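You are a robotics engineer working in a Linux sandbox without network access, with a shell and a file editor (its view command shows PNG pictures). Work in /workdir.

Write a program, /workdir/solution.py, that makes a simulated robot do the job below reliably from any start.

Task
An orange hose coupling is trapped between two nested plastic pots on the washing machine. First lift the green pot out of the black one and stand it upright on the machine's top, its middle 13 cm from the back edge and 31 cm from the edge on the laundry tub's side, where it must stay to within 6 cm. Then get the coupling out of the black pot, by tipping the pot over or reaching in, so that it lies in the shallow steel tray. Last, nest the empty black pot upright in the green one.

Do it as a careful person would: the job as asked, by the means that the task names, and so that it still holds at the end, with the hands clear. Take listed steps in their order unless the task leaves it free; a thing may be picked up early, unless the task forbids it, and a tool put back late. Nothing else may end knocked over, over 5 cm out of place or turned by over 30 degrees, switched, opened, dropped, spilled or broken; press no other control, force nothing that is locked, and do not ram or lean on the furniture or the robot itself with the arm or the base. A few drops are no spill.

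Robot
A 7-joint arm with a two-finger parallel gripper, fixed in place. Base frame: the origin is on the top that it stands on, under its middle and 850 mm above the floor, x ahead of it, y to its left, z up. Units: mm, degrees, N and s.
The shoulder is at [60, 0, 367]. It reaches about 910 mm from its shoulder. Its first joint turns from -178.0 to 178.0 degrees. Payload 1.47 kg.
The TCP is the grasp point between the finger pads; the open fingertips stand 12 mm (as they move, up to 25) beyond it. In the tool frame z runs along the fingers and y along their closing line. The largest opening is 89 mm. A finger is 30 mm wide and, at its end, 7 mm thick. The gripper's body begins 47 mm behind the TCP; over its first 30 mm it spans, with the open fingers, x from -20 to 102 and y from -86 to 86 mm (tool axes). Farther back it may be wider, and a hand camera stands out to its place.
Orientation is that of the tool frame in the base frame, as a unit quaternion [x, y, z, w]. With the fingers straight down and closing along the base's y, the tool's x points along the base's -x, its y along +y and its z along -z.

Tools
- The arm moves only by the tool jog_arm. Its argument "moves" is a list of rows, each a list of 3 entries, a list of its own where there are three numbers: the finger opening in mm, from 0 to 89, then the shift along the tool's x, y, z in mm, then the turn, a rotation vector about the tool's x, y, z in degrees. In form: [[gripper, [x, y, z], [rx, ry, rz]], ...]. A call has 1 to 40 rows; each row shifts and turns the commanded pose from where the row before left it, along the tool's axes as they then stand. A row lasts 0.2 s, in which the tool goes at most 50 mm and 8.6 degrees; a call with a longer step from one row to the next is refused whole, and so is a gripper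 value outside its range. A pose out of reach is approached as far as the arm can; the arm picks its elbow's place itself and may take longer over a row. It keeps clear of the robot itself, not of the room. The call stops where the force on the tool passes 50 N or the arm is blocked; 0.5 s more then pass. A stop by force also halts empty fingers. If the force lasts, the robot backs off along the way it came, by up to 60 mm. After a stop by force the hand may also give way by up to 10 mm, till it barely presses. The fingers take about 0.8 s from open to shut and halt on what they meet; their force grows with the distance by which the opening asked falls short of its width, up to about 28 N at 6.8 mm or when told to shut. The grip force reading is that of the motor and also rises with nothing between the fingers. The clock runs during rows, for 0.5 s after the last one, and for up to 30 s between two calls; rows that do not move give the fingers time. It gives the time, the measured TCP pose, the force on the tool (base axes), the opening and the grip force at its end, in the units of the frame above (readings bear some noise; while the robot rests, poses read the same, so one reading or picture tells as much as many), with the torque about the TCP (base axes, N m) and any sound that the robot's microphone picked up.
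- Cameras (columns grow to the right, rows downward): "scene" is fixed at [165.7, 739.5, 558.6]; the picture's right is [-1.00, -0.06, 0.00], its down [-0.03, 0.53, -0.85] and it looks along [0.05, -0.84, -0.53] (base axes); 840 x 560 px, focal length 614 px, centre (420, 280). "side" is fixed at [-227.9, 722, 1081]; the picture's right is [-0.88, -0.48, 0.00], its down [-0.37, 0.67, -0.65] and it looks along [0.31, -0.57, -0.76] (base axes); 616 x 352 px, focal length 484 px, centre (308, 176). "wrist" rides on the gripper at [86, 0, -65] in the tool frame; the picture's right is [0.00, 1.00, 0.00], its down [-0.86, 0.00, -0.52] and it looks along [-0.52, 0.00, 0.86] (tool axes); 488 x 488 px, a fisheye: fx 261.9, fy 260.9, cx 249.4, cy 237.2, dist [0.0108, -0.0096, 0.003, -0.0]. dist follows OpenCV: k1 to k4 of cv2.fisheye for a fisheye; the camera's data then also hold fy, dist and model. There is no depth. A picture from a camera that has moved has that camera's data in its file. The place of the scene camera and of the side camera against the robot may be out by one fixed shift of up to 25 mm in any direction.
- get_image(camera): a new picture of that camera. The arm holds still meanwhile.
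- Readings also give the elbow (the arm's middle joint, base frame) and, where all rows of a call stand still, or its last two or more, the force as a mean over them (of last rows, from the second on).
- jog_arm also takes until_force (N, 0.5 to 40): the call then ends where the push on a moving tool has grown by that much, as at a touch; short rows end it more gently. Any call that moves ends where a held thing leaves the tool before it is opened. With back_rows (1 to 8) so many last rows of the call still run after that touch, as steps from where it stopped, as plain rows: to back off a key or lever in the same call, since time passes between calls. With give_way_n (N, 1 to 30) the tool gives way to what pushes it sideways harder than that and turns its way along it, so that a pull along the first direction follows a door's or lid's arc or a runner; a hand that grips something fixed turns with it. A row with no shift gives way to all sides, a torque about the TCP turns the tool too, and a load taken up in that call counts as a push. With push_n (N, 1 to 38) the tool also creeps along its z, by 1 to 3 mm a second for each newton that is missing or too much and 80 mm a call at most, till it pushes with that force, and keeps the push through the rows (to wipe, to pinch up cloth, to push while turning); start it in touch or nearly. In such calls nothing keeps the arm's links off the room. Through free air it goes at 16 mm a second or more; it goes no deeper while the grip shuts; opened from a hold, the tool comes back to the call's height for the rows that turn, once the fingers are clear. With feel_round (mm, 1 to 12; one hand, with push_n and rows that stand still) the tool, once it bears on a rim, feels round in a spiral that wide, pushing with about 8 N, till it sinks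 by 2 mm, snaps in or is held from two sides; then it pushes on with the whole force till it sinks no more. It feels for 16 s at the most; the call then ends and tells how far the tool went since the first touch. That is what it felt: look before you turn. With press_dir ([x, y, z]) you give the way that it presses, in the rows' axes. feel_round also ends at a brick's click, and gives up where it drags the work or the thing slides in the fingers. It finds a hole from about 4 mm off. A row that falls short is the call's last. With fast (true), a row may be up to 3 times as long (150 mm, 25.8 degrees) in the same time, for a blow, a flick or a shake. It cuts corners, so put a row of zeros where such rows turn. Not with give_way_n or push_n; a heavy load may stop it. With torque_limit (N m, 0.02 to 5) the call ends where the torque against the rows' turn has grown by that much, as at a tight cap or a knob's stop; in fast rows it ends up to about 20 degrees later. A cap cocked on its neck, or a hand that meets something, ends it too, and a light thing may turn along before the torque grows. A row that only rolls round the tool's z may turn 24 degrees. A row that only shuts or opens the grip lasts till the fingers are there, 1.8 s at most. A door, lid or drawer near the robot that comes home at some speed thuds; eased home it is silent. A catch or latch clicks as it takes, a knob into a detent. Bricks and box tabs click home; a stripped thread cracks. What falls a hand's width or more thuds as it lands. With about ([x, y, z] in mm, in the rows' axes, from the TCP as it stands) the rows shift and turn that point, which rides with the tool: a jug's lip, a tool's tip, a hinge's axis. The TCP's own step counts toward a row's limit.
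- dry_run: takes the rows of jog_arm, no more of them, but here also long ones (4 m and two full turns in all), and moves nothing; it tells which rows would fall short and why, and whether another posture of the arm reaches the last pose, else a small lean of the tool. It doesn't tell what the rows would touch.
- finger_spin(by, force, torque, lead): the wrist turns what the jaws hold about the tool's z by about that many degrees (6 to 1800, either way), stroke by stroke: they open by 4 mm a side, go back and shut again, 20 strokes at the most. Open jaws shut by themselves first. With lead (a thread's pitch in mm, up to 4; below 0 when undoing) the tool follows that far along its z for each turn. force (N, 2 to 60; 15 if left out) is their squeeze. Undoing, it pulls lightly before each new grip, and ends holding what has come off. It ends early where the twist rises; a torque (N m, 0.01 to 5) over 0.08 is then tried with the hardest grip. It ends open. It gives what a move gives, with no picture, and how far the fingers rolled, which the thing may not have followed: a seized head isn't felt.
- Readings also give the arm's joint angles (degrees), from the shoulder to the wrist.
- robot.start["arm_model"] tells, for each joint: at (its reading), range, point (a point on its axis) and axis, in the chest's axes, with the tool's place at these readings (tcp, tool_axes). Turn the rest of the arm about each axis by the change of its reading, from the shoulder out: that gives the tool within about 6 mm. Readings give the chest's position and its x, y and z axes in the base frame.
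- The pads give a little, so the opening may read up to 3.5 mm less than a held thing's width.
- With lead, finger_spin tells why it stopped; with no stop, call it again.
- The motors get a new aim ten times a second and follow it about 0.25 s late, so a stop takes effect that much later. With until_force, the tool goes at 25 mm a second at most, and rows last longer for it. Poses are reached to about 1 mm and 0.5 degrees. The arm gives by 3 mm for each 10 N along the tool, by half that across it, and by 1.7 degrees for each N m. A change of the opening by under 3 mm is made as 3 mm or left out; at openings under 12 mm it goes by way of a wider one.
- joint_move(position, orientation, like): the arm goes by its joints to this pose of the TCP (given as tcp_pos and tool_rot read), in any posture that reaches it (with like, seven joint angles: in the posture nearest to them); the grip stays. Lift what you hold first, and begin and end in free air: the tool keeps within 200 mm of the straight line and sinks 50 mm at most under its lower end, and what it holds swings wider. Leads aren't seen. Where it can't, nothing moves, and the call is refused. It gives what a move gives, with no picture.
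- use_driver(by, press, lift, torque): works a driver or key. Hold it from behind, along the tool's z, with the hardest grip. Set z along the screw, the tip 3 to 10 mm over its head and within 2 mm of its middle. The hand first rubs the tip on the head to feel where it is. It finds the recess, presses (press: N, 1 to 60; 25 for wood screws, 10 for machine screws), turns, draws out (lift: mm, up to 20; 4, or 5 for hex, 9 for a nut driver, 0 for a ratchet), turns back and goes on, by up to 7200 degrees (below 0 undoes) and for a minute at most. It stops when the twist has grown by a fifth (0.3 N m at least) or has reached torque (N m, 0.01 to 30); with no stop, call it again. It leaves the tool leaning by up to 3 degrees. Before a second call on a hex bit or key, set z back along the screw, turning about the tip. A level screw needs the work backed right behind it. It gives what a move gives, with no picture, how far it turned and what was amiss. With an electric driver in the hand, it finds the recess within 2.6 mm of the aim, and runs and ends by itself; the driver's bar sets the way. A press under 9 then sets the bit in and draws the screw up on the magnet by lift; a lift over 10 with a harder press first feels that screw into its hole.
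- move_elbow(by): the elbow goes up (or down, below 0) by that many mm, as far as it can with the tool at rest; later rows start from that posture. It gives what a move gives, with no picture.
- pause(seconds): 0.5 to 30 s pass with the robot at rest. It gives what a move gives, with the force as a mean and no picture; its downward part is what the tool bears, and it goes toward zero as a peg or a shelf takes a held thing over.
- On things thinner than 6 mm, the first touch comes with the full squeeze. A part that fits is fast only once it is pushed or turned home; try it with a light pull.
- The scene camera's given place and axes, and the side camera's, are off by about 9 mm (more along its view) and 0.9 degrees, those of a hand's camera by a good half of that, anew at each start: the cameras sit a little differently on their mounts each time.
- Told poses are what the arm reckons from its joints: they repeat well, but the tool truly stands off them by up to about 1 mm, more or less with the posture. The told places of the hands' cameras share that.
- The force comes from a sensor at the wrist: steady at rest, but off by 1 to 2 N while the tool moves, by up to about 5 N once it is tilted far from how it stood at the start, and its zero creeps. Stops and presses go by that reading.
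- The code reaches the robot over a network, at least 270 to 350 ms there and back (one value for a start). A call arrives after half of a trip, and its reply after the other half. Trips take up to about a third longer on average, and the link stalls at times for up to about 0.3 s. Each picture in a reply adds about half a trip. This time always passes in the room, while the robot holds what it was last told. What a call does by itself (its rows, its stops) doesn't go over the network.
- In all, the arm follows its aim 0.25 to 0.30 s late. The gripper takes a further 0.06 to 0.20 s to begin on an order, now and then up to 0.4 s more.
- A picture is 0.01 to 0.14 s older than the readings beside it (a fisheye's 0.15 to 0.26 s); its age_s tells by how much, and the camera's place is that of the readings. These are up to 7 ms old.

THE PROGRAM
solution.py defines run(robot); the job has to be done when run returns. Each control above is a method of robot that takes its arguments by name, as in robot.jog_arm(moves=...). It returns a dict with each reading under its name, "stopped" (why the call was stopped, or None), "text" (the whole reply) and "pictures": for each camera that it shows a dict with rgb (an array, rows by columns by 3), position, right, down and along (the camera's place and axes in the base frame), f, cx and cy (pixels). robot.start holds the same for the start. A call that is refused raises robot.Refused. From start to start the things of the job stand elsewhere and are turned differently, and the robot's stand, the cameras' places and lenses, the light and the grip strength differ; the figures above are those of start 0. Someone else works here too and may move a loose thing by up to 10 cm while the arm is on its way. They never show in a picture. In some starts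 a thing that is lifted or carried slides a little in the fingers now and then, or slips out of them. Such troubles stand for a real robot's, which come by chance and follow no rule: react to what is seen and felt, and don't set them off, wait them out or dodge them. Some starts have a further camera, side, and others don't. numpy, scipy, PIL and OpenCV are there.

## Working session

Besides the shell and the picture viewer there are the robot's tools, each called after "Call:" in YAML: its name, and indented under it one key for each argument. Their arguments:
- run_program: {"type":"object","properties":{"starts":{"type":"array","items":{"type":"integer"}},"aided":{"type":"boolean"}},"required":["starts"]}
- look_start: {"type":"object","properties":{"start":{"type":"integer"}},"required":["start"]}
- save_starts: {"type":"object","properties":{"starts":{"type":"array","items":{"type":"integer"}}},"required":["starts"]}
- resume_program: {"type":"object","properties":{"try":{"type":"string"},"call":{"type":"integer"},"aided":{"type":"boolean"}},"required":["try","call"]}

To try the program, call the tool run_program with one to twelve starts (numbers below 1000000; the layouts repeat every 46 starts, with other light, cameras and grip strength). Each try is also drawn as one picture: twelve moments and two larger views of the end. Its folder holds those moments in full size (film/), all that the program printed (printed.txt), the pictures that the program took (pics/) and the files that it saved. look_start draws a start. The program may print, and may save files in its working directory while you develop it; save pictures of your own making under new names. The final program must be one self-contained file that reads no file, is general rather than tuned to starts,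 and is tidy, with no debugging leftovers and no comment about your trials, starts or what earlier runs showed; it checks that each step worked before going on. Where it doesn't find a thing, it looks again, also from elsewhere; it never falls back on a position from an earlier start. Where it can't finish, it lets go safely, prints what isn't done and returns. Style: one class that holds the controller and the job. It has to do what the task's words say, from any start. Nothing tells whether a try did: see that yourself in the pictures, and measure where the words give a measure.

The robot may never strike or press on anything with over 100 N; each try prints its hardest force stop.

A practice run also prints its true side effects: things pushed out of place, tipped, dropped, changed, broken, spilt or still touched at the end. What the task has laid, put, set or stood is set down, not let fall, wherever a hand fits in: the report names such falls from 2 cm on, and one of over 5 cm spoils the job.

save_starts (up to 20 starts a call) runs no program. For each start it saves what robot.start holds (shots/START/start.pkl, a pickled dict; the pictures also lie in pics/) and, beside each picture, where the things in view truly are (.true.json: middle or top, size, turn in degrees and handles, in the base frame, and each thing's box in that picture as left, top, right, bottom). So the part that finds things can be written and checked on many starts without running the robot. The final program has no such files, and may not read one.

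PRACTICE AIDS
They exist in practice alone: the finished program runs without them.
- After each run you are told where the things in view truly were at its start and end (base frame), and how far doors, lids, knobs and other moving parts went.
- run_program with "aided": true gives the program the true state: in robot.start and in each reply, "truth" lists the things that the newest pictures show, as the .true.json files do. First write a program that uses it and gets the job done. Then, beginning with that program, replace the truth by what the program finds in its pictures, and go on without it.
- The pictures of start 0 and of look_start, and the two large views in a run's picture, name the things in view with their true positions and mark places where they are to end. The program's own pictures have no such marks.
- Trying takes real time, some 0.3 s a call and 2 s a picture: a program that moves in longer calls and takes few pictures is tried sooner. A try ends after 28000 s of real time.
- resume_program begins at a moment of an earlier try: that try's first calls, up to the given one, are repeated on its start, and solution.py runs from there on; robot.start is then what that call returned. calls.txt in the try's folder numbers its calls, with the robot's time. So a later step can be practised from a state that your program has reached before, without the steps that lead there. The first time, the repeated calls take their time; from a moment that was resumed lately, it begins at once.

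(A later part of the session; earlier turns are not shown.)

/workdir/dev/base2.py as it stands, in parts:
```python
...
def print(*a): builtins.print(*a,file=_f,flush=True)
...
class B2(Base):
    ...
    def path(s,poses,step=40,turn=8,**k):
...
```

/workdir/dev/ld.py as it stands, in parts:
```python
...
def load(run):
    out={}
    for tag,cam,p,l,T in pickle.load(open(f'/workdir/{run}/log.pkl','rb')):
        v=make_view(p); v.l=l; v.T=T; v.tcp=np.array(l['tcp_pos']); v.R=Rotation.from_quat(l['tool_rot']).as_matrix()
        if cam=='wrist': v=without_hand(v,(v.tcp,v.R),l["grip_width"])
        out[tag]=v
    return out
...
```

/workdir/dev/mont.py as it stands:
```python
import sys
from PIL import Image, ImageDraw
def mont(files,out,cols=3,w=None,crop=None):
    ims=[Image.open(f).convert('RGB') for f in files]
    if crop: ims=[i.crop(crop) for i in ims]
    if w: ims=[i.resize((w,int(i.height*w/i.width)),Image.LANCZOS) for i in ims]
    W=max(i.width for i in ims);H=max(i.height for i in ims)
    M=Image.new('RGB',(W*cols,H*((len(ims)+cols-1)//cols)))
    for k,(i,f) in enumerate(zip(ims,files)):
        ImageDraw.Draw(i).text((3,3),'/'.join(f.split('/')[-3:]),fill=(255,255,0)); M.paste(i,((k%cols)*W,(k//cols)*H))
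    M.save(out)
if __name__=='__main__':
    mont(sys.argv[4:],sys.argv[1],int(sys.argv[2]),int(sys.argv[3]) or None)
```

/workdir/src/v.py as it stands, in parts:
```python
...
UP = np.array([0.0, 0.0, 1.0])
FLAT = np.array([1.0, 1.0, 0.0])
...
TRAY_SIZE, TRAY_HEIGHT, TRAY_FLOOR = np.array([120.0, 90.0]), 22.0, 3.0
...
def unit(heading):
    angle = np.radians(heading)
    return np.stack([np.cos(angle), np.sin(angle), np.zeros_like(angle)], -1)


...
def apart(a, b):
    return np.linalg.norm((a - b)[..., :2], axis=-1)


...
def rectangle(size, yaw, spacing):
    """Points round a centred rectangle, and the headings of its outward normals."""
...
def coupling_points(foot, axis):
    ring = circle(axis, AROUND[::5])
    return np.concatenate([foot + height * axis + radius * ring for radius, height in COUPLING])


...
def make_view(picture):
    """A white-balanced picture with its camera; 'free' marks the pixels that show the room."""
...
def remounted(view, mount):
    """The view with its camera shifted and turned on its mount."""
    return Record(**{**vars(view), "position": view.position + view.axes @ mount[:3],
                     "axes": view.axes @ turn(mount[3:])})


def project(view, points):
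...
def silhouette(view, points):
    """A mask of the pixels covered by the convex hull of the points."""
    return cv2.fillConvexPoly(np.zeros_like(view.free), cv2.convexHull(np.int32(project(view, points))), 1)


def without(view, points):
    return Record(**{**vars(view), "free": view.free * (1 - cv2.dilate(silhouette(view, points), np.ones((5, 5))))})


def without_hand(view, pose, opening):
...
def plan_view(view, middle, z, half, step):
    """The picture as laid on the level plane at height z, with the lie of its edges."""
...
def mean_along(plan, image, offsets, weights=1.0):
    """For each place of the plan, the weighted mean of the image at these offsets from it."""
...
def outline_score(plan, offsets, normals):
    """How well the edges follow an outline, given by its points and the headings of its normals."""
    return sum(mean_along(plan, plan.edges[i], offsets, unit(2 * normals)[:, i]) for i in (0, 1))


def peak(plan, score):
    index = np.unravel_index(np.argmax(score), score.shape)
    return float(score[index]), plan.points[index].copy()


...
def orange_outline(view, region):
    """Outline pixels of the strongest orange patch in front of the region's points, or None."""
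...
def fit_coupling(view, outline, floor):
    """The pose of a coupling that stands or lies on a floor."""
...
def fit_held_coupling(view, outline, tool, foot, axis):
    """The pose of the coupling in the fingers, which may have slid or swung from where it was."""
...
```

Call:
run_program:
  starts: [0,3]
  aided: true

```text
start 0: the program ran to its end; ended at 187 s after 71 calls; force stops 0; side effects: none; picture: runs/009_start0/film.png
truly, at the start (base frame, mm): plastic pot middle [173.0, 252.0, 93.0], turned -135.0 degrees; washing machine top top [180.0, -67.0, 0.0], turned -135.0 degrees; parts tray middle [300.0, 110.0, 11.0], turned -135.0 degrees; plastic pot middle [172.0, 252.0, 41.0], turned -135.0 degrees; sponge middle [413.0, -3.0, 16.0]; tap spout middle [759.0, 273.0, 280.0], turned to 0.0 degrees (shut 0.0, open 60.0); hex nut middle [304.0, 108.0, 8.0], turned -115.0 degrees; hex nut middle [317.0, 142.0, 8.0], turned -135.0 degrees; hex nut middle [269.0, 94.0, 8.0], turned -95.0 degrees; cold tap middle [770.0, 173.0, 81.0], turned to 0.0 degrees (shut 0.0, open 85.0)
truly, at the end (base frame, mm): plastic pot middle [283.0, -178.0, 41.0], turned 135.0 degrees; washing machine top top [180.0, -67.0, 0.0], turned -135.0 degrees; hose coupling middle [297.0, 77.0, 19.0], turned 125.0 degrees; parts tray middle [304.0, 106.0, 11.0], turned -135.0 degrees; plastic pot middle [172.0, 252.0, 41.0], turned -135.0 degrees; hex nut middle [308.0, 104.0, 8.0], turned -115.0 degrees; hex nut middle [321.0, 139.0, 8.0], turned -135.0 degrees; hex nut middle [272.0, 91.0, 8.0], turned -96.0 degrees; sponge middle [413.0, -3.0, 16.0]; washing machine soap drawer middle [172.0, 204.0, -80.0], slid to 0.0 (shut 0.0, open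 200.0); cold tap middle [770.0, 173.0, 81.0], turned to 0.0 degrees (shut 0.0, open 85.0); washing machine program dial middle [-21.0, 141.0, -73.0], turned to 0.0 degrees (shut 0.0, open 315.0)
truly, parts that move: tap spout turns from 0 (shut) to 60 (open) degrees: 0 at the start, 0 to 0 on the way, 0 at the end; cold tap turns from 0 (shut) to 85 (open) degrees: 0 at the start, 0 to 0 on the way, 0 at the end; washing machine soap drawer slides from 0 (shut) to 200 (open) mm: 0 at the start, 0 to 0 on the way, 0 at the end; washing machine program dial turns from 0 (shut) to 315 (open) degrees: 0 at the start, 0 to 0 on the way, 0 at the end
Stopped: the coupling could not be set down in the tray. Not done: lay the coupling in the tray; nest the black pot in the green one.

start 3: the program ran to its end; ended at 199 s after 77 calls; force stops 0; side effects: none; picture: runs/009_start3/film.png
truly, at the start (base frame, mm): plastic pot middle [200.0, 242.0, 93.0], turned -135.0 degrees; washing machine top top [216.0, 39.0, 0.0], turned -135.0 degrees; parts tray middle [327.0, 101.0, 11.0], turned -135.0 degrees; plastic pot middle [200.0, 243.0, 41.0], turned -135.0 degrees; hand towel middle [245.0, -236.0, 447.0], its own corners [[330.0, -160.0, 334.0], [159.0, -301.0, 339.0], [174.0, -317.0, 332.0], [331.0, -166.0, 338.0]], 6% lying open; sponge middle [441.0, -12.0, 16.0]; hex nut middle [297.0, 85.0, 8.0], turned -95.0 degrees; hex nut middle [332.0, 98.0, 8.0], turned -115.0 degrees; hex nut middle [345.0, 133.0, 8.0], turned -135.0 degrees
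truly, at the end (base frame, mm): plastic pot middle [306.0, -67.0, 41.0], turned 149.0 degrees; washing machine top top [216.0, 39.0, 0.0], turned -135.0 degrees; hose coupling middle [333.0, 72.0, 19.0], turned 130.0 degrees; parts tray middle [332.0, 100.0, 11.0], turned -134.0 degrees; plastic pot middle [200.0, 243.0, 41.0], turned -135.0 degrees; hex nut middle [349.0, 132.0, 8.0], turned -134.0 degrees; hex nut middle [336.0, 97.0, 8.0], turned -114.0 degrees; hex nut middle [302.0, 83.0, 8.0], turned -94.0 degrees; sponge middle [441.0, -12.0, 16.0]; washing machine soap drawer middle [207.0, 310.0, -80.0], slid to 0.0 (shut 0.0, open 200.0); hand towel middle [245.0, -236.0, 447.0], its own corners [[323.0, -151.0, 334.0], [160.0, -301.0, 339.0], [174.0, -317.0, 332.0], [330.0, -165.0, 338.0]], 6% lying open
truly, parts that move: washing machine soap drawer slides from 0 (shut) to 200 (open) mm: 0 at the start, 0 to 0 on the way, 0 at the end; washing machine program dial turns from 0 (shut) to 315 (open) degrees: 0 at the start, 0 to 0 on the way, 0 at the end; washing machine power button slides from 0 (shut) to 2 (open) mm: -0 at the start, -0 to -0 on the way, -0 at the end; washing machine start button slides from 0 (shut) to 2 (open) mm: -0 at the start, -0 to -0 on the way, -0 at the end
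Stopped: the coupling could not be set down in the tray. Not done: lay the coupling in the tray; nest the black pot in the green one.
```

```bash
cd /workdir && cut -c1-170 runs/009_start0/out.txt | tail -42; grep '#' runs/009_start3/out.txt | tail -9; python - <<'E'
import pickle,cv2,numpy as np
L=pickle.load(open('runs/009_start0/log.pkl','rb'))
ims=[]
for e in L[-4:]:
    im=e[2]['rgb']
    if e[1]=='scene': im=cv2.resize(im[200:400,230:430],(488,488),interpolation=cv2.INTER_CUBIC)
    ims.append(im)
cv2.imwrite('/tmp/a.png',np.vstack([np.hstack(ims[:2]),np.hstack(ims[2:])])[...,::-1])
E
```

```text
PIC10 take_coupling<pick_by_neck<lay_coupling [(plas,[283,-178,41],0),(hose,[172,252,29],0),(part,[300,110,11],0),(plas,[172,252,41],0)]
  # see_pot black [172.1,252.4,81.7] 0.70 0.88
  # see_coupling pot [169.6,248.1,28.5] stands=True 0.6
99 jog touch<take_coupling<pick_by_neck<lay_coupling [172,253,62] F[0,0,0] w33.6 [56,10,5,166,-16,4,12] 
101 jog set_opening<grasp<take_coupling<pick_by_neck [172,253,62] F[0,0,0] w25.2 [56,10,5,166,-16,4,12] 
103 jog take_coupling<pick_by_neck<lay_coupling [171,253,142] F[0,0,0] w25.2 [52,-14,17,168,9,26,-6] 
104 jog rise_to<travel<look_down_on<search [171,253,161] F[0,0,0] w25.2 [52,-19,16,167,10,31,-6] 
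108 jog arc_to<travel<look_down_on<search [292,29,161] F[0,0,0] w25.2 [20,-30,-18,175,-16,35,-66] 
109 jog travel<look_down_on<search<put_in_tray [292,30,131] F[0,0,0] w25.2 [21,-21,-19,176,-16,25,-66] 
PIC11 look_down_on<search<put_in_tray<lay_coupling [(plas,[283,-178,41],0),(hose,[292,29,98],0),(part,[300,110,11],0),(plas,[172,252,41],0)]
116 jog arc_to<travel<put_in_tray<lay_coupling [313,86,111] F[0,0,0] w25.2 [55,35,-26,124,0,79,-153] 
117 jog travel<put_in_tray<lay_coupling [311,86,95] F[0,0,0] w25.2 [54,37,-25,123,1,77,-153] 
PIC12 see_held_coupling<put_in_tray<lay_coupling [(plas,[283,-178,41],0),(hose,[293,67,76],55),(part,[300,110,11],0),(plas,[172,252,41],0)]
  # still None None [ 0.   1.1 56.9]
119 jog rise_to<travel<look_down_on<search [312,86,101] F[0,0,0] w25.2 [54,36,-26,123,1,77,-153] 
123 jog arc_to<travel<look_down_on<search [293,30,132] F[0,0,0] w25.2 [23,-21,-22,176,-18,24,-65] 
PIC13 look_down_on<search<put_in_tray<lay_coupling [(plas,[283,-178,41],0),(hose,[293,29,98],0),(part,[300,110,11],0),(plas,[172,252,41],0)]
133 jog arc_to<travel<put_in_tray<lay_coupling [312,85,111] F[0,0,0] w25.2 [3,35,26,122,-23,84,140] 
134 jog travel<put_in_tray<lay_coupling [311,85,94] F[0,0,0] w25.2 [4,37,25,122,-24,82,141] 
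PIC14 see_held_coupling<put_in_tray<lay_coupling [(plas,[283,-178,41],0),(hose,[291,67,74],55),(part,[300,110,11],0),(plas,[172,252,41],0)]
  # still None None [ 0.   1.1 56.9]
136 jog rise_to<travel<look_down_on<search [311,85,149] F[0,0,0] w25.2 [3,28,27,124,-20,88,137] 
139 jog arc_to<travel<look_down_on<search [250,170,149] F[0,0,0] w25.2 [22,-22,26,172,19,29,80] 
140 jog travel<look_down_on<search<put_in_tray [250,171,131] F[0,0,0] w25.2 [21,-16,27,172,18,24,80] 
PIC15 look_down_on<search<put_in_tray<lay_coupling [(plas,[283,-178,41],0),(hose,[249,172,98],0),(part,[300,110,11],0),(plas,[172,252,41],0)]
145 jog rise_to<travel<put_in_tray<lay_coupling [249,171,162] F[0,0,0] w25.2 [22,-25,25,171,19,34,80] 
154 jog arc_to<travel<put_in_tray<lay_coupling [312,86,162] F[0,0,0] w24.8 [138,-74,-101,117,-46,117,-94] 
156 jog travel<put_in_tray<lay_coupling [312,86,94] F[0,0,0] w24.8 [140,-79,-109,116,-53,112,-95] 
PIC16 see_held_coupling<put_in_tray<lay_coupling [(plas,[283,-178,41],0),(hose,[290,70,75],55),(part,[300,110,11],0),(plas,[172,252,41],0)]
  # still None None [ 0.   1.1 56.9]
158 jog rise_to<travel<look_down_on<search [312,86,101] F[0,0,0] w24.8 [140,-79,-108,116,-53,112,-95] 
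164 jog arc_to<travel<look_down_on<search [312,34,131] F[-1,0,-1] w24.8 [76,-72,-86,165,-81,73,-40] 
PIC17 look_down_on<search<put_in_tray<lay_coupling [(plas,[283,-178,41],0),(hose,[313,33,97],0),(part,[300,110,11],0),(plas,[172,252,41],0)]
174 jog arc_to<travel<put_in_tray<lay_coupling [313,85,111] F[0,0,0] w24.8 [142,-70,-111,117,-47,107,171] 
176 jog travel<put_in_tray<lay_coupling [313,85,94] F[0,0,0] w24.8 [143,-72,-113,116,-49,106,171] 
PIC18 see_held_coupling<put_in_tray<lay_coupling [(plas,[283,-178,41],0),(hose,[290,71,74],55),(part,[300,110,11],0),(plas,[172,252,41],0)]
  # still None None [ 0.   1.1 56.9]
182 jog touch<let_go [313,85,48] F[-1,1,0] w24.8 [146,-75,-118,114,-53,102,170] stopped in row 21: the force on the tool changed by as much 
183 jog set_opening<release<let_go [313,86,49] F[-1,2,2] w40.8 [146,-75,-118,114,-53,102,170] 
185 jog release<let_go [340,103,72] F[0,0,0] w40.4 [149,-74,-117,108,-50,106,169] 
186 jog rise_to<let_go [340,103,191] F[0,0,0] w40.4 [145,-61,-107,111,-37,113,168] 
  # mount [0.8,-1.8,3.5,0.1,0.3,0.2] top ('[184.0,-68.0,0.0]', np.float64(-135.0), 1.77) cpu 38
  # see_pot black [199.1,242.7,81.9] 1.00 1.07
  # see_coupling pot [199.5,243.0,28.5] stands=True 0.6
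  # see_pot black [199.3,242.7,81.8] 0.78 0.93
  # see_coupling pot [196.0,238.8,28.5] stands=True 1.0
  # still None None [-5.5  2.8 61.6]
  # still None None [-5.5  2.8 61.6]
  # still None None [-5.5  2.8 61.6]
  # still None None [-5.5  2.8 61.6]
  # mount [0.9,-1.1,-12.4,-0.2,-0.2,0.2] top ('[212.0,44.0,0.0]', np.float64(-135.0), 1.71) cpu 38
```

View /tmp/a.png

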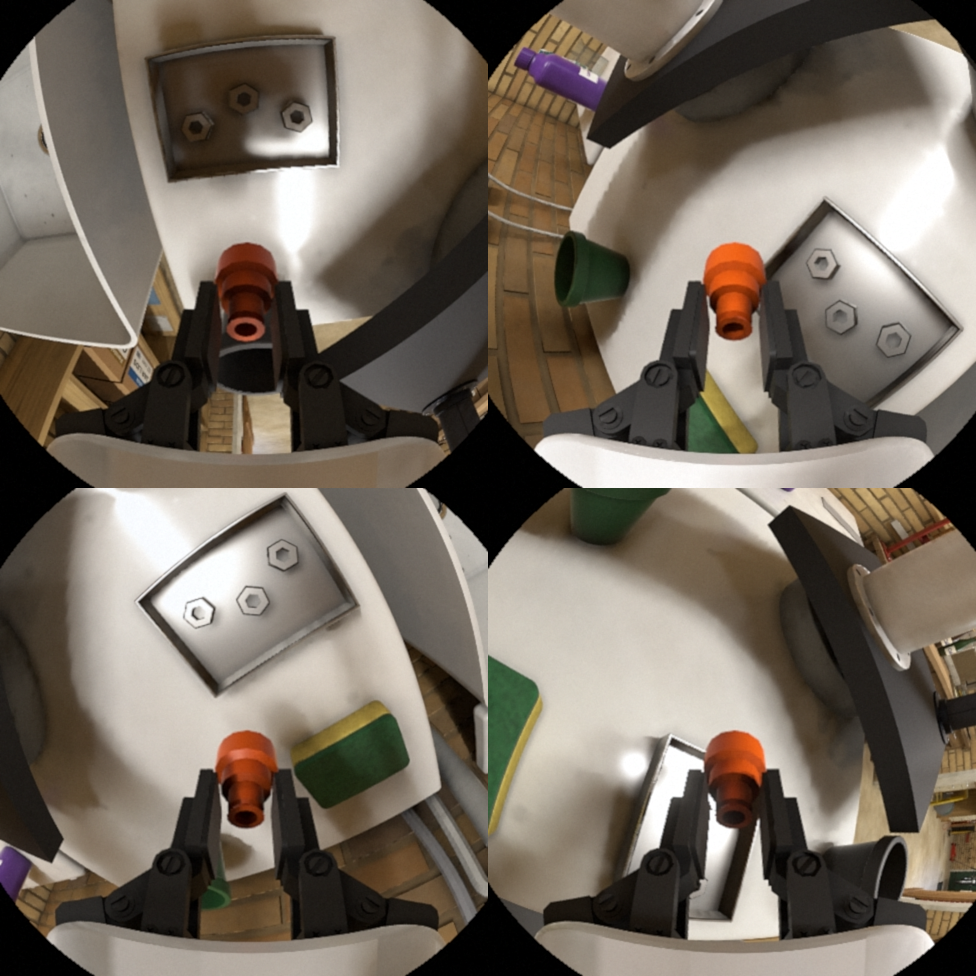

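```bash
cd /workdir && cat > dev/ld.py <<'E'
import sys,pickle,glob,json
sys.path.insert(0,'/workdir/src')
from v import *
def load(run):
    out=[]
    for tag,cam,p,l,T,who,mount in pickle.load(open(f'/workdir/runs/{run}/log.pkl','rb')):
        v=make_view(p); v.l=l; v.T=T; v.who=who; v.cam=cam; v.raw=p['rgb']; v.tcp=np.array(l['tcp_pos']); v.R=Rotation.from_quat(l['tool_rot']).as_matrix()
        if cam=='wrist': v=without_hand(remounted(v,mount),(v.tcp,v.R),l["grip_width"])
        out.append(v)
    return out
def truth(v,name): return [t for t in v.T or [] if t['name']==name]
def u8(rgb): return np.clip(rgb*200,0,255).astype(np.uint8)
def save(ims,cols,path='/tmp/a.png'):
    h,w=ims[0].shape[:2]
    ims=list(ims)+[np.zeros_like(ims[0])]*(-len(ims)%cols)
    M=np.vstack([np.hstack(ims[i:i+cols]) for i in range(0,len(ims),cols)])
    cv2.imwrite(path,M[...,::-1] if M.ndim==3 else M)
E
cat > /tmp/t.py <<'E'
import sys; sys.path.insert(0,'/workdir/dev')
from ld import *
def chk(view,centre,yaw):
    plan=plan_view(view,centre,TRAY_HEIGHT,84,1.0)
    points,normals=rectangle(TRAY_SIZE-1,yaw,1.0)
    score=outline_score(plan,points,normals)/np.maximum(mean_along(plan,plan.seen,points),0.3)
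    s,c=peak(plan,score*(apart(plan.points,centre)<8))
    return round(s,2),(c-centre)[:2].round().tolist(),round(float(mean_along(plan,plan.seen,points)[84,84]),2)
for run in ('009_start0','009_start3'):
    for v in load(run):
        if 'see_held_coupling' in v.who:
            t=truth(v,'parts tray')[0]; c=np.array(t['centre'])*FLAT
            k=truth(v,'hose coupling')[0]; ax=-v.R[:,2]
            v=without(v,coupling_points(np.array(k['centre'])-23*ax,ax))
            print(run,chk(v,c,t['yaw']),[chk(v,c+d*unit(float(a)),t['yaw'])[0] for d in (25,60) for a in range(0,360,45)])
E
python /tmp/t.py; ls runs/009_start0/film; python dev/mont.py /tmp/a.png 2 640 runs/009_start0/film/1[01]*.png runs/009_start3/film/1[01]*.png
```

```text
009_start0 (0.97, [2.0, 1.0], 0.51) [0.63, 0.71, 0.33, 0.39, 0.07, 0.39, 0.26, 0.47, 0.06, 0.35, -0.0, 0.24, 0.0, 0.12, 0.02, 0.2]
009_start0 (0.9, [2.0, 4.0], 0.35) [0.52, 0.81, 0.01, 0.01, 0.0, 0.66, 0.39, 0.46, 0.24, 0.25, 0.0, 0.18, 0.14, 0.29, -0.0, 0.1]
009_start0 (0.97, [2.0, 2.0], 0.53) [0.4, 0.68, 0.16, 0.38, -0.0, 0.37, 0.19, 0.46, 0.09, 0.37, 0.0, 0.25, 0.0, 0.12, 0.04, 0.18]
009_start0 (0.93, [2.0, 3.0], 0.32) [0.46, 0.67, 0.05, 0.01, -0.0, 0.62, 0.3, 0.41, 0.29, 0.22, 0.05, 0.22, 0.05, 0.18, 0.0, 0.15]
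009_start3 (0.87, [2.0, 2.0], 0.3) [0.8, 0.74, 0.02, 0.0, 0.02, 0.7, 0.56, 0.67, 0.08, 0.23, -0.0, 0.33, 0.08, 0.18, 0.07, 0.11]
009_start3 (0.9, [0.0, 1.0], 0.5) [0.64, 0.67, 0.37, 0.13, 0.34, 0.63, 0.31, 0.62, -0.0, 0.38, 0.07, 0.05, 0.09, 0.3, 0.0, 0.24]
009_start3 (0.89, [2.0, 2.0], 0.45) [0.66, 0.81, 0.22, 0.02, 0.13, 0.65, 0.37, 0.59, 0.02, 0.41, -0.0, 0.06, 0.05, 0.26, 0.0, 0.14]
009_start3 (0.93, [2.0, 2.0], 0.45) [0.64, 0.89, 0.14, 0.02, 0.03, 0.67, 0.41, 0.65, -0.0, 0.5, -0.0, 0.13, 0.01, 0.19, 0.0, 0.17]
00_0s.png
01_16s.png
02_29s.png
03_53s.png
04_71s.png
05_86s.png
06_99s.png
07_116s.png
08_133s.png
09_154s.png
10_174s.png
11_187s.png
```

```bash
cd /workdir && cat > /tmp/t.py <<'E'
import sys; sys.path.insert(0,'/workdir/dev')
from ld import *
ims=[]
for run in ('009_start0','009_start3'):
    for v in load(run):
        if 'put_in_tray' in v.who:
            k=truth(v,'hose coupling')[0]; ax=-v.R[:,2]
            tc=(np.array(k['centre'])-v.tcp)@v.R
            foot=v.tcp+v.R@[0,0,56]
            o=orange_outline(v,coupling_points(foot,ax))
            f=fit_held_coupling(v,o,v.R,foot,ax)
            print(run,v.who[:10],v.l['grip_width'],'true',tc.round(1),'fit',((f.foot+23*f.axis-v.tcp)@v.R).round(1),(f.axis@v.R).round(2),round(f.misfit,2))
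            im=v.raw.copy(); im=cv2.resize(im[220:360,180:320],None,fx=2,fy=2,interpolation=cv2.INTER_CUBIC)
            cv2.polylines(im,[np.int32((o-[180,220])*2+1)],True,(0,255,0))
            h=cv2.convexHull(np.float32(project(v,coupling_points(np.array(k['centre'])-23*ax,ax))))[:,0]
            cv2.polylines(im,[np.int32((h-[180,220])*2+1)],True,(0,128,255))
            ims.append(im)
save(ims,4)
E
python /tmp/t.py
```

```text
009_start0 look_down_ 25.2 true [-0.7  0.3 33.3] fit [-2.6 -0.4 34.1] [ 0.02 -0.   -1.  ] 0.18
009_start0 see_held_c 25.2 true [-1.5 -0.8 32.6] fit [-2.7 -0.3 32.3] [ 0.02 -0.   -1.  ] 0.14
009_start0 look_down_ 25.2 true [-1.  -0.2 33.6] fit [-2.7 -0.9 34.5] [ 0.02 -0.   -1.  ] 0.19
009_start0 see_held_c 25.2 true [-0.6 -0.1 33.7] fit [-0.3  1.2 38.2] [ 0.34  0.   -0.94] 0.47
009_start0 look_down_ 25.2 true [-0.9 -0.1 32.9] fit [-2.9 -1.  31.2] [ 0.02 -0.   -1.  ] 0.18
009_start0 see_held_c 24.8 true [-0.9 -0.7 33.3] fit [-2.2  0.2 33.2] [ 0.02  0.   -1.  ] 0.11
009_start0 look_down_ 24.8 true [-0.6  0.5 33.9] fit [-2.2  0.2 34.3] [ 0.03  0.02 -1.  ] 0.13
009_start0 see_held_c 24.8 true [-0.8  0.5 33.5] fit [ 0.5  1.  38.4] [ 0.39 -0.01 -0.92] 0.44
009_start3 look_down_ 26.0 true [ 1.7 -0.8 31.7] fit [-1.4 -1.  34.2] [ 0.05  0.   -1.  ] 0.3
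009_start3 see_held_c 26.0 true [ 3.   0.9 32.7] fit [ 1.   2.5 41. ] [ 0.31 -0.01 -0.95] 0.38
009_start3 look_down_ 26.0 true [ 1.3  0.7 32.2] fit [-3.1  0.9 33.4] [ 0.01  0.01 -1.  ] 0.24
009_start3 see_held_c 26.0 true [ 2.8  0.8 33.1] fit [ 0.4  0.8 36.9] [ 0.19 -0.09 -0.98] 0.65
009_start3 look_down_ 25.6 true [ 1.9  1.3 32. ] fit [-2.5  1.3 33.6] [ 0.01  0.01 -1.  ] 0.22
009_start3 see_held_c 25.6 true [ 2.9  1.4 33.1] fit [ 0.9  2.7 41. ] [ 0.32 -0.01 -0.95] 0.36
009_start3 look_down_ 25.6 true [ 1.1  1.2 32.4] fit [-2.6  1.2 33.6] [ 0.01  0.01 -1.  ] 0.23
009_start3 see_held_c 25.6 true [ 2.4  0.4 32.5] fit [ 0.6  2.5 41. ] [ 0.31  0.02 -0.95] 0.41
```

View /tmp/a.png

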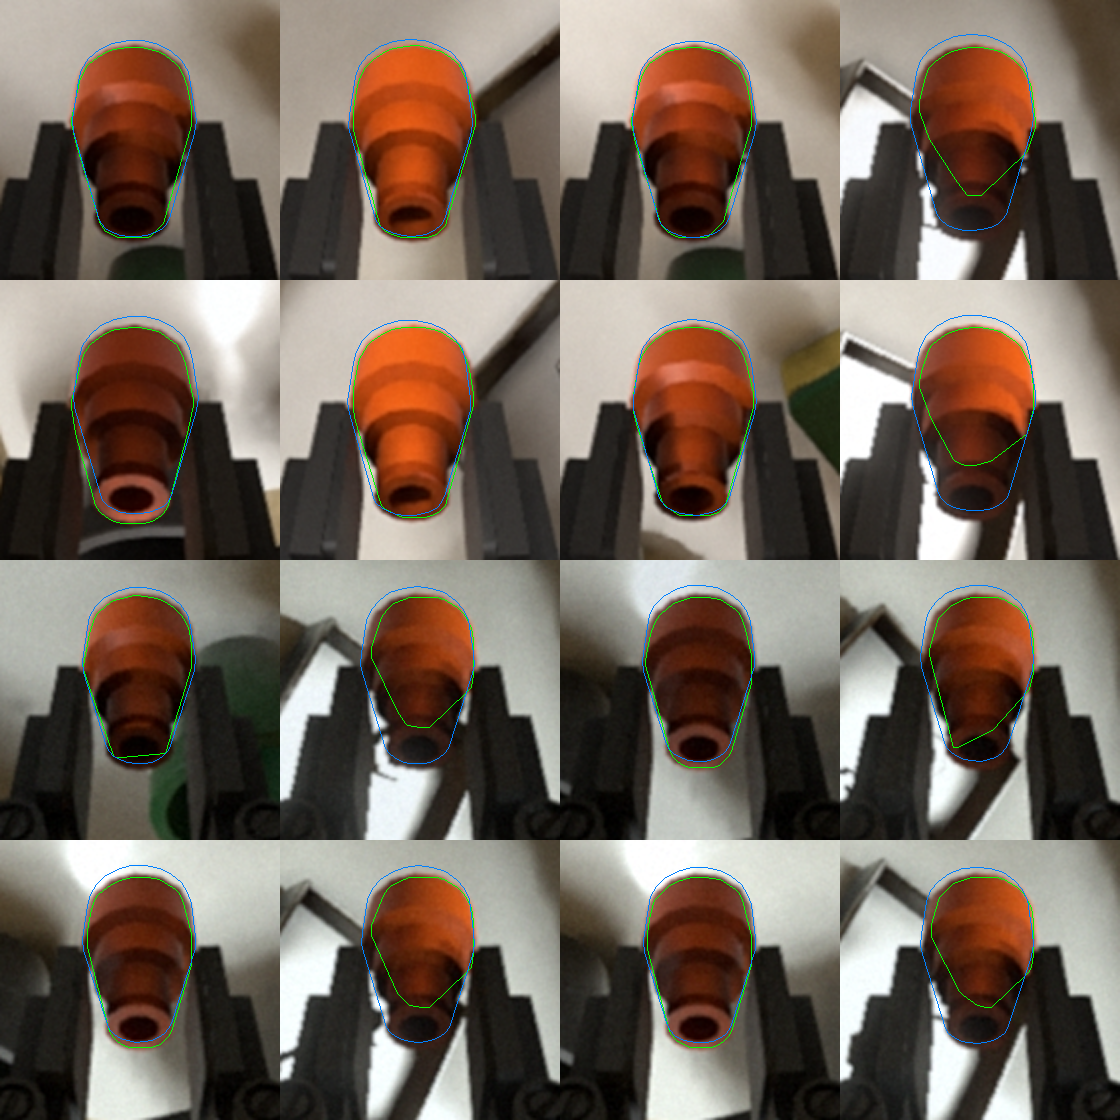

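```bash
cd /workdir && cat > /tmp/t.py <<'E'
import sys; sys.path.insert(0,'/workdir/dev')
from ld import *
def oo(view, region):
    red, green, _ = np.moveaxis(cv2.GaussianBlur(view.rgb, (0, 0), 0.7), -1, 0)
    pure = cv2.blur(red - 1.9 * green, (5, 5)) * silhouette(view, region)
    seed = np.unravel_index(pure.argmax(), pure.shape)
    if pure[seed] < 0.06:
        return None
    patch = cv2.morphologyEx(np.uint8(red - K * green > E), cv2.MORPH_OPEN, np.ones((3, 3)))
    labels = cv2.connectedComponents(cv2.dilate(patch, np.ones((3, 3))))[1]
    rows, cols = np.nonzero((labels == labels[seed]) & (patch > 0))
    return cv2.convexHull(np.c_[cols, rows].astype(np.float32))[:, 0] if len(rows) > 15 else None
V=[v for run in ('008_start0','008_start3','009_start0','009_start3') for v in load(run) if truth(v,'hose coupling') and ('coupling' in v.who or 'tray' in v.who)]
for K,E in ((0,0),(1.6,.04),(1.6,.02),(1.9,.02)):
  ims=[];err=[];e2=[]
  for v in V:
    k=truth(v,'hose coupling')[0]; c=np.array(k['centre'])
    f_=oo if K else orange_outline
    if 'put_in_tray' in v.who:
        ax=-v.R[:,2]; foot=v.tcp+v.R@[0,0,56]
        o=f_(v,coupling_points(foot,ax))
        f=fit_held_coupling(v,o,v.R,foot,ax)
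        err.append((f.foot+23*f.axis-c)@v.R)
    else:
        ax=UP
        o=f_(v,coupling_points(c-23*UP,ax)); f=fit_coupling(v,o,round(c[2]-23))
        e2.append(np.r_[(f.foot+23*f.axis-c)[:2],f.misfit,f.axis[2]])
    m=project(v,c).astype(int)-60
    im=cv2.resize(v.raw[m[1]:m[1]+120,m[0]:m[0]+120],None,fx=1.5,fy=1.5,interpolation=cv2.INTER_CUBIC)
    cv2.polylines(im,[np.int32((o-m)*1.5+.5)],True,(0,255,0))
    if im.shape[:2]==(180,180): ims.append(im)
  print(K,E,'held',np.mean(err,0).round(1),np.abs(err).max(0).round(1)); print(np.round(e2,1).tolist())
  if (K,E)==(1.6,.02): save(ims,7)
E
python /tmp/t.py
```

```text
0 0 held [-2.   0.3  2.8] [4.5 2.  8.5]
[[0.6, 0.3, 0.8, 1.0], [-2.4, -3.0, 0.8, 1.0], [-0.7, 1.2, 0.1, 1.0], [-0.5, 1.1, 0.2, 1.0], [-0.5, 1.1, 0.1, 1.0], [-0.8, 1.1, 0.2, 1.0], [-0.7, 1.3, 0.1, 1.0], [-0.6, 1.2, 0.2, 1.0], [-0.5, 1.3, 0.1, 1.0], [-0.3, 1.4, 0.1, 1.0], [-0.5, 1.3, 0.1, 1.0], [-1.3, 0.6, 0.6, 1.0], [-4.2, -3.5, 0.9, 1.0], [-0.5, -0.2, 0.2, 1.0], [-0.4, -0.7, 0.1, 1.0], [0.8, 0.4, 0.7, 1.0], [-2.4, -3.9, 0.6, 1.0], [-0.5, -0.0, 0.6, 1.0], [-4.0, -4.2, 1.0, 1.0]]
1.6 0.04 held [-2.9  0.6  2.1] [6.5 2.2 5.3]
[[0.3, 0.5, 0.5, 1.0], [-11.6, -0.8, 8.2, -0.3], [-0.5, 1.2, 0.3, 1.0], [-0.4, 1.1, 0.3, 1.0], [-0.3, 1.1, 0.3, 1.0], [-0.7, 1.1, 0.3, 1.0], [-0.5, 1.3, 0.3, 1.0], [-0.5, 1.2, 0.2, 1.0], [-0.3, 1.2, 0.3, 1.0], [-0.1, 1.3, 0.3, 1.0], [-0.3, 1.3, 0.3, 1.0], [-1.7, 0.4, 0.6, 1.0], [-4.1, -3.4, 0.7, 1.0], [-0.2, -0.4, 0.3, 1.0], [-0.2, -0.8, 0.2, 1.0], [0.5, 0.5, 0.6, 1.0], [-10.6, -1.2, 7.8, -0.3], [-0.8, -0.2, 0.6, 1.0], [-4.0, -4.8, 0.9, 1.0]]
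1.6 0.02 held [-2.7  0.6  0.9] [6.  2.1 3.7]
[[-0.1, 0.7, 0.6, 1.0], [-9.8, 1.4, 13.2, -0.3], [-0.5, 1.3, 0.2, 1.0], [-0.4, 1.1, 0.2, 1.0], [-0.3, 1.0, 0.2, 1.0], [-0.7, 1.2, 0.2, 1.0], [-0.5, 1.3, 0.3, 1.0], [-0.5, 1.2, 0.2, 1.0], [-0.3, 1.2, 0.2, 1.0], [-0.2, 1.3, 0.2, 1.0], [-0.3, 1.3, 0.3, 1.0], [-1.4, 0.1, 0.7, 1.0], [-11.7, -2.5, 7.4, -0.3], [-0.2, -0.4, 0.2, 1.0], [-0.2, -0.8, 0.1, 1.0], [-0.1, 0.9, 0.5, 1.0], [-9.7, 0.1, 13.0, -0.3], [-0.7, -0.4, 0.6, 1.0], [-13.2, -2.2, 6.4, -0.3]]
1.9 0.02 held [-3.1  0.6  3.7] [7.1 2.1 7.9]
[[-0.4, 0.8, 0.4, 1.0], [-10.2, 1.1, 12.0, -0.3], [-0.5, 1.1, 0.7, 1.0], [-0.3, 1.0, 0.7, 1.0], [-0.2, 0.9, 0.8, 1.0], [-0.6, 1.1, 0.8, 1.0], [-0.4, 1.2, 0.8, 1.0], [-0.3, 1.1, 0.7, 1.0], [-0.2, 1.2, 0.7, 1.0], [-0.1, 1.3, 0.8, 1.0], [-0.1, 1.1, 0.7, 1.0], [-1.7, 0.1, 0.6, 1.0], [-8.1, -6.3, 1.4, -0.3], [0.0, -0.6, 0.9, 1.0], [-0.1, -0.9, 0.7, 1.0], [-0.2, 1.0, 0.4, 1.0], [-9.6, -0.6, 11.7, -0.3], [-0.8, -0.5, 0.6, 1.0], [-4.7, -5.5, 1.8, 1.0]]
```

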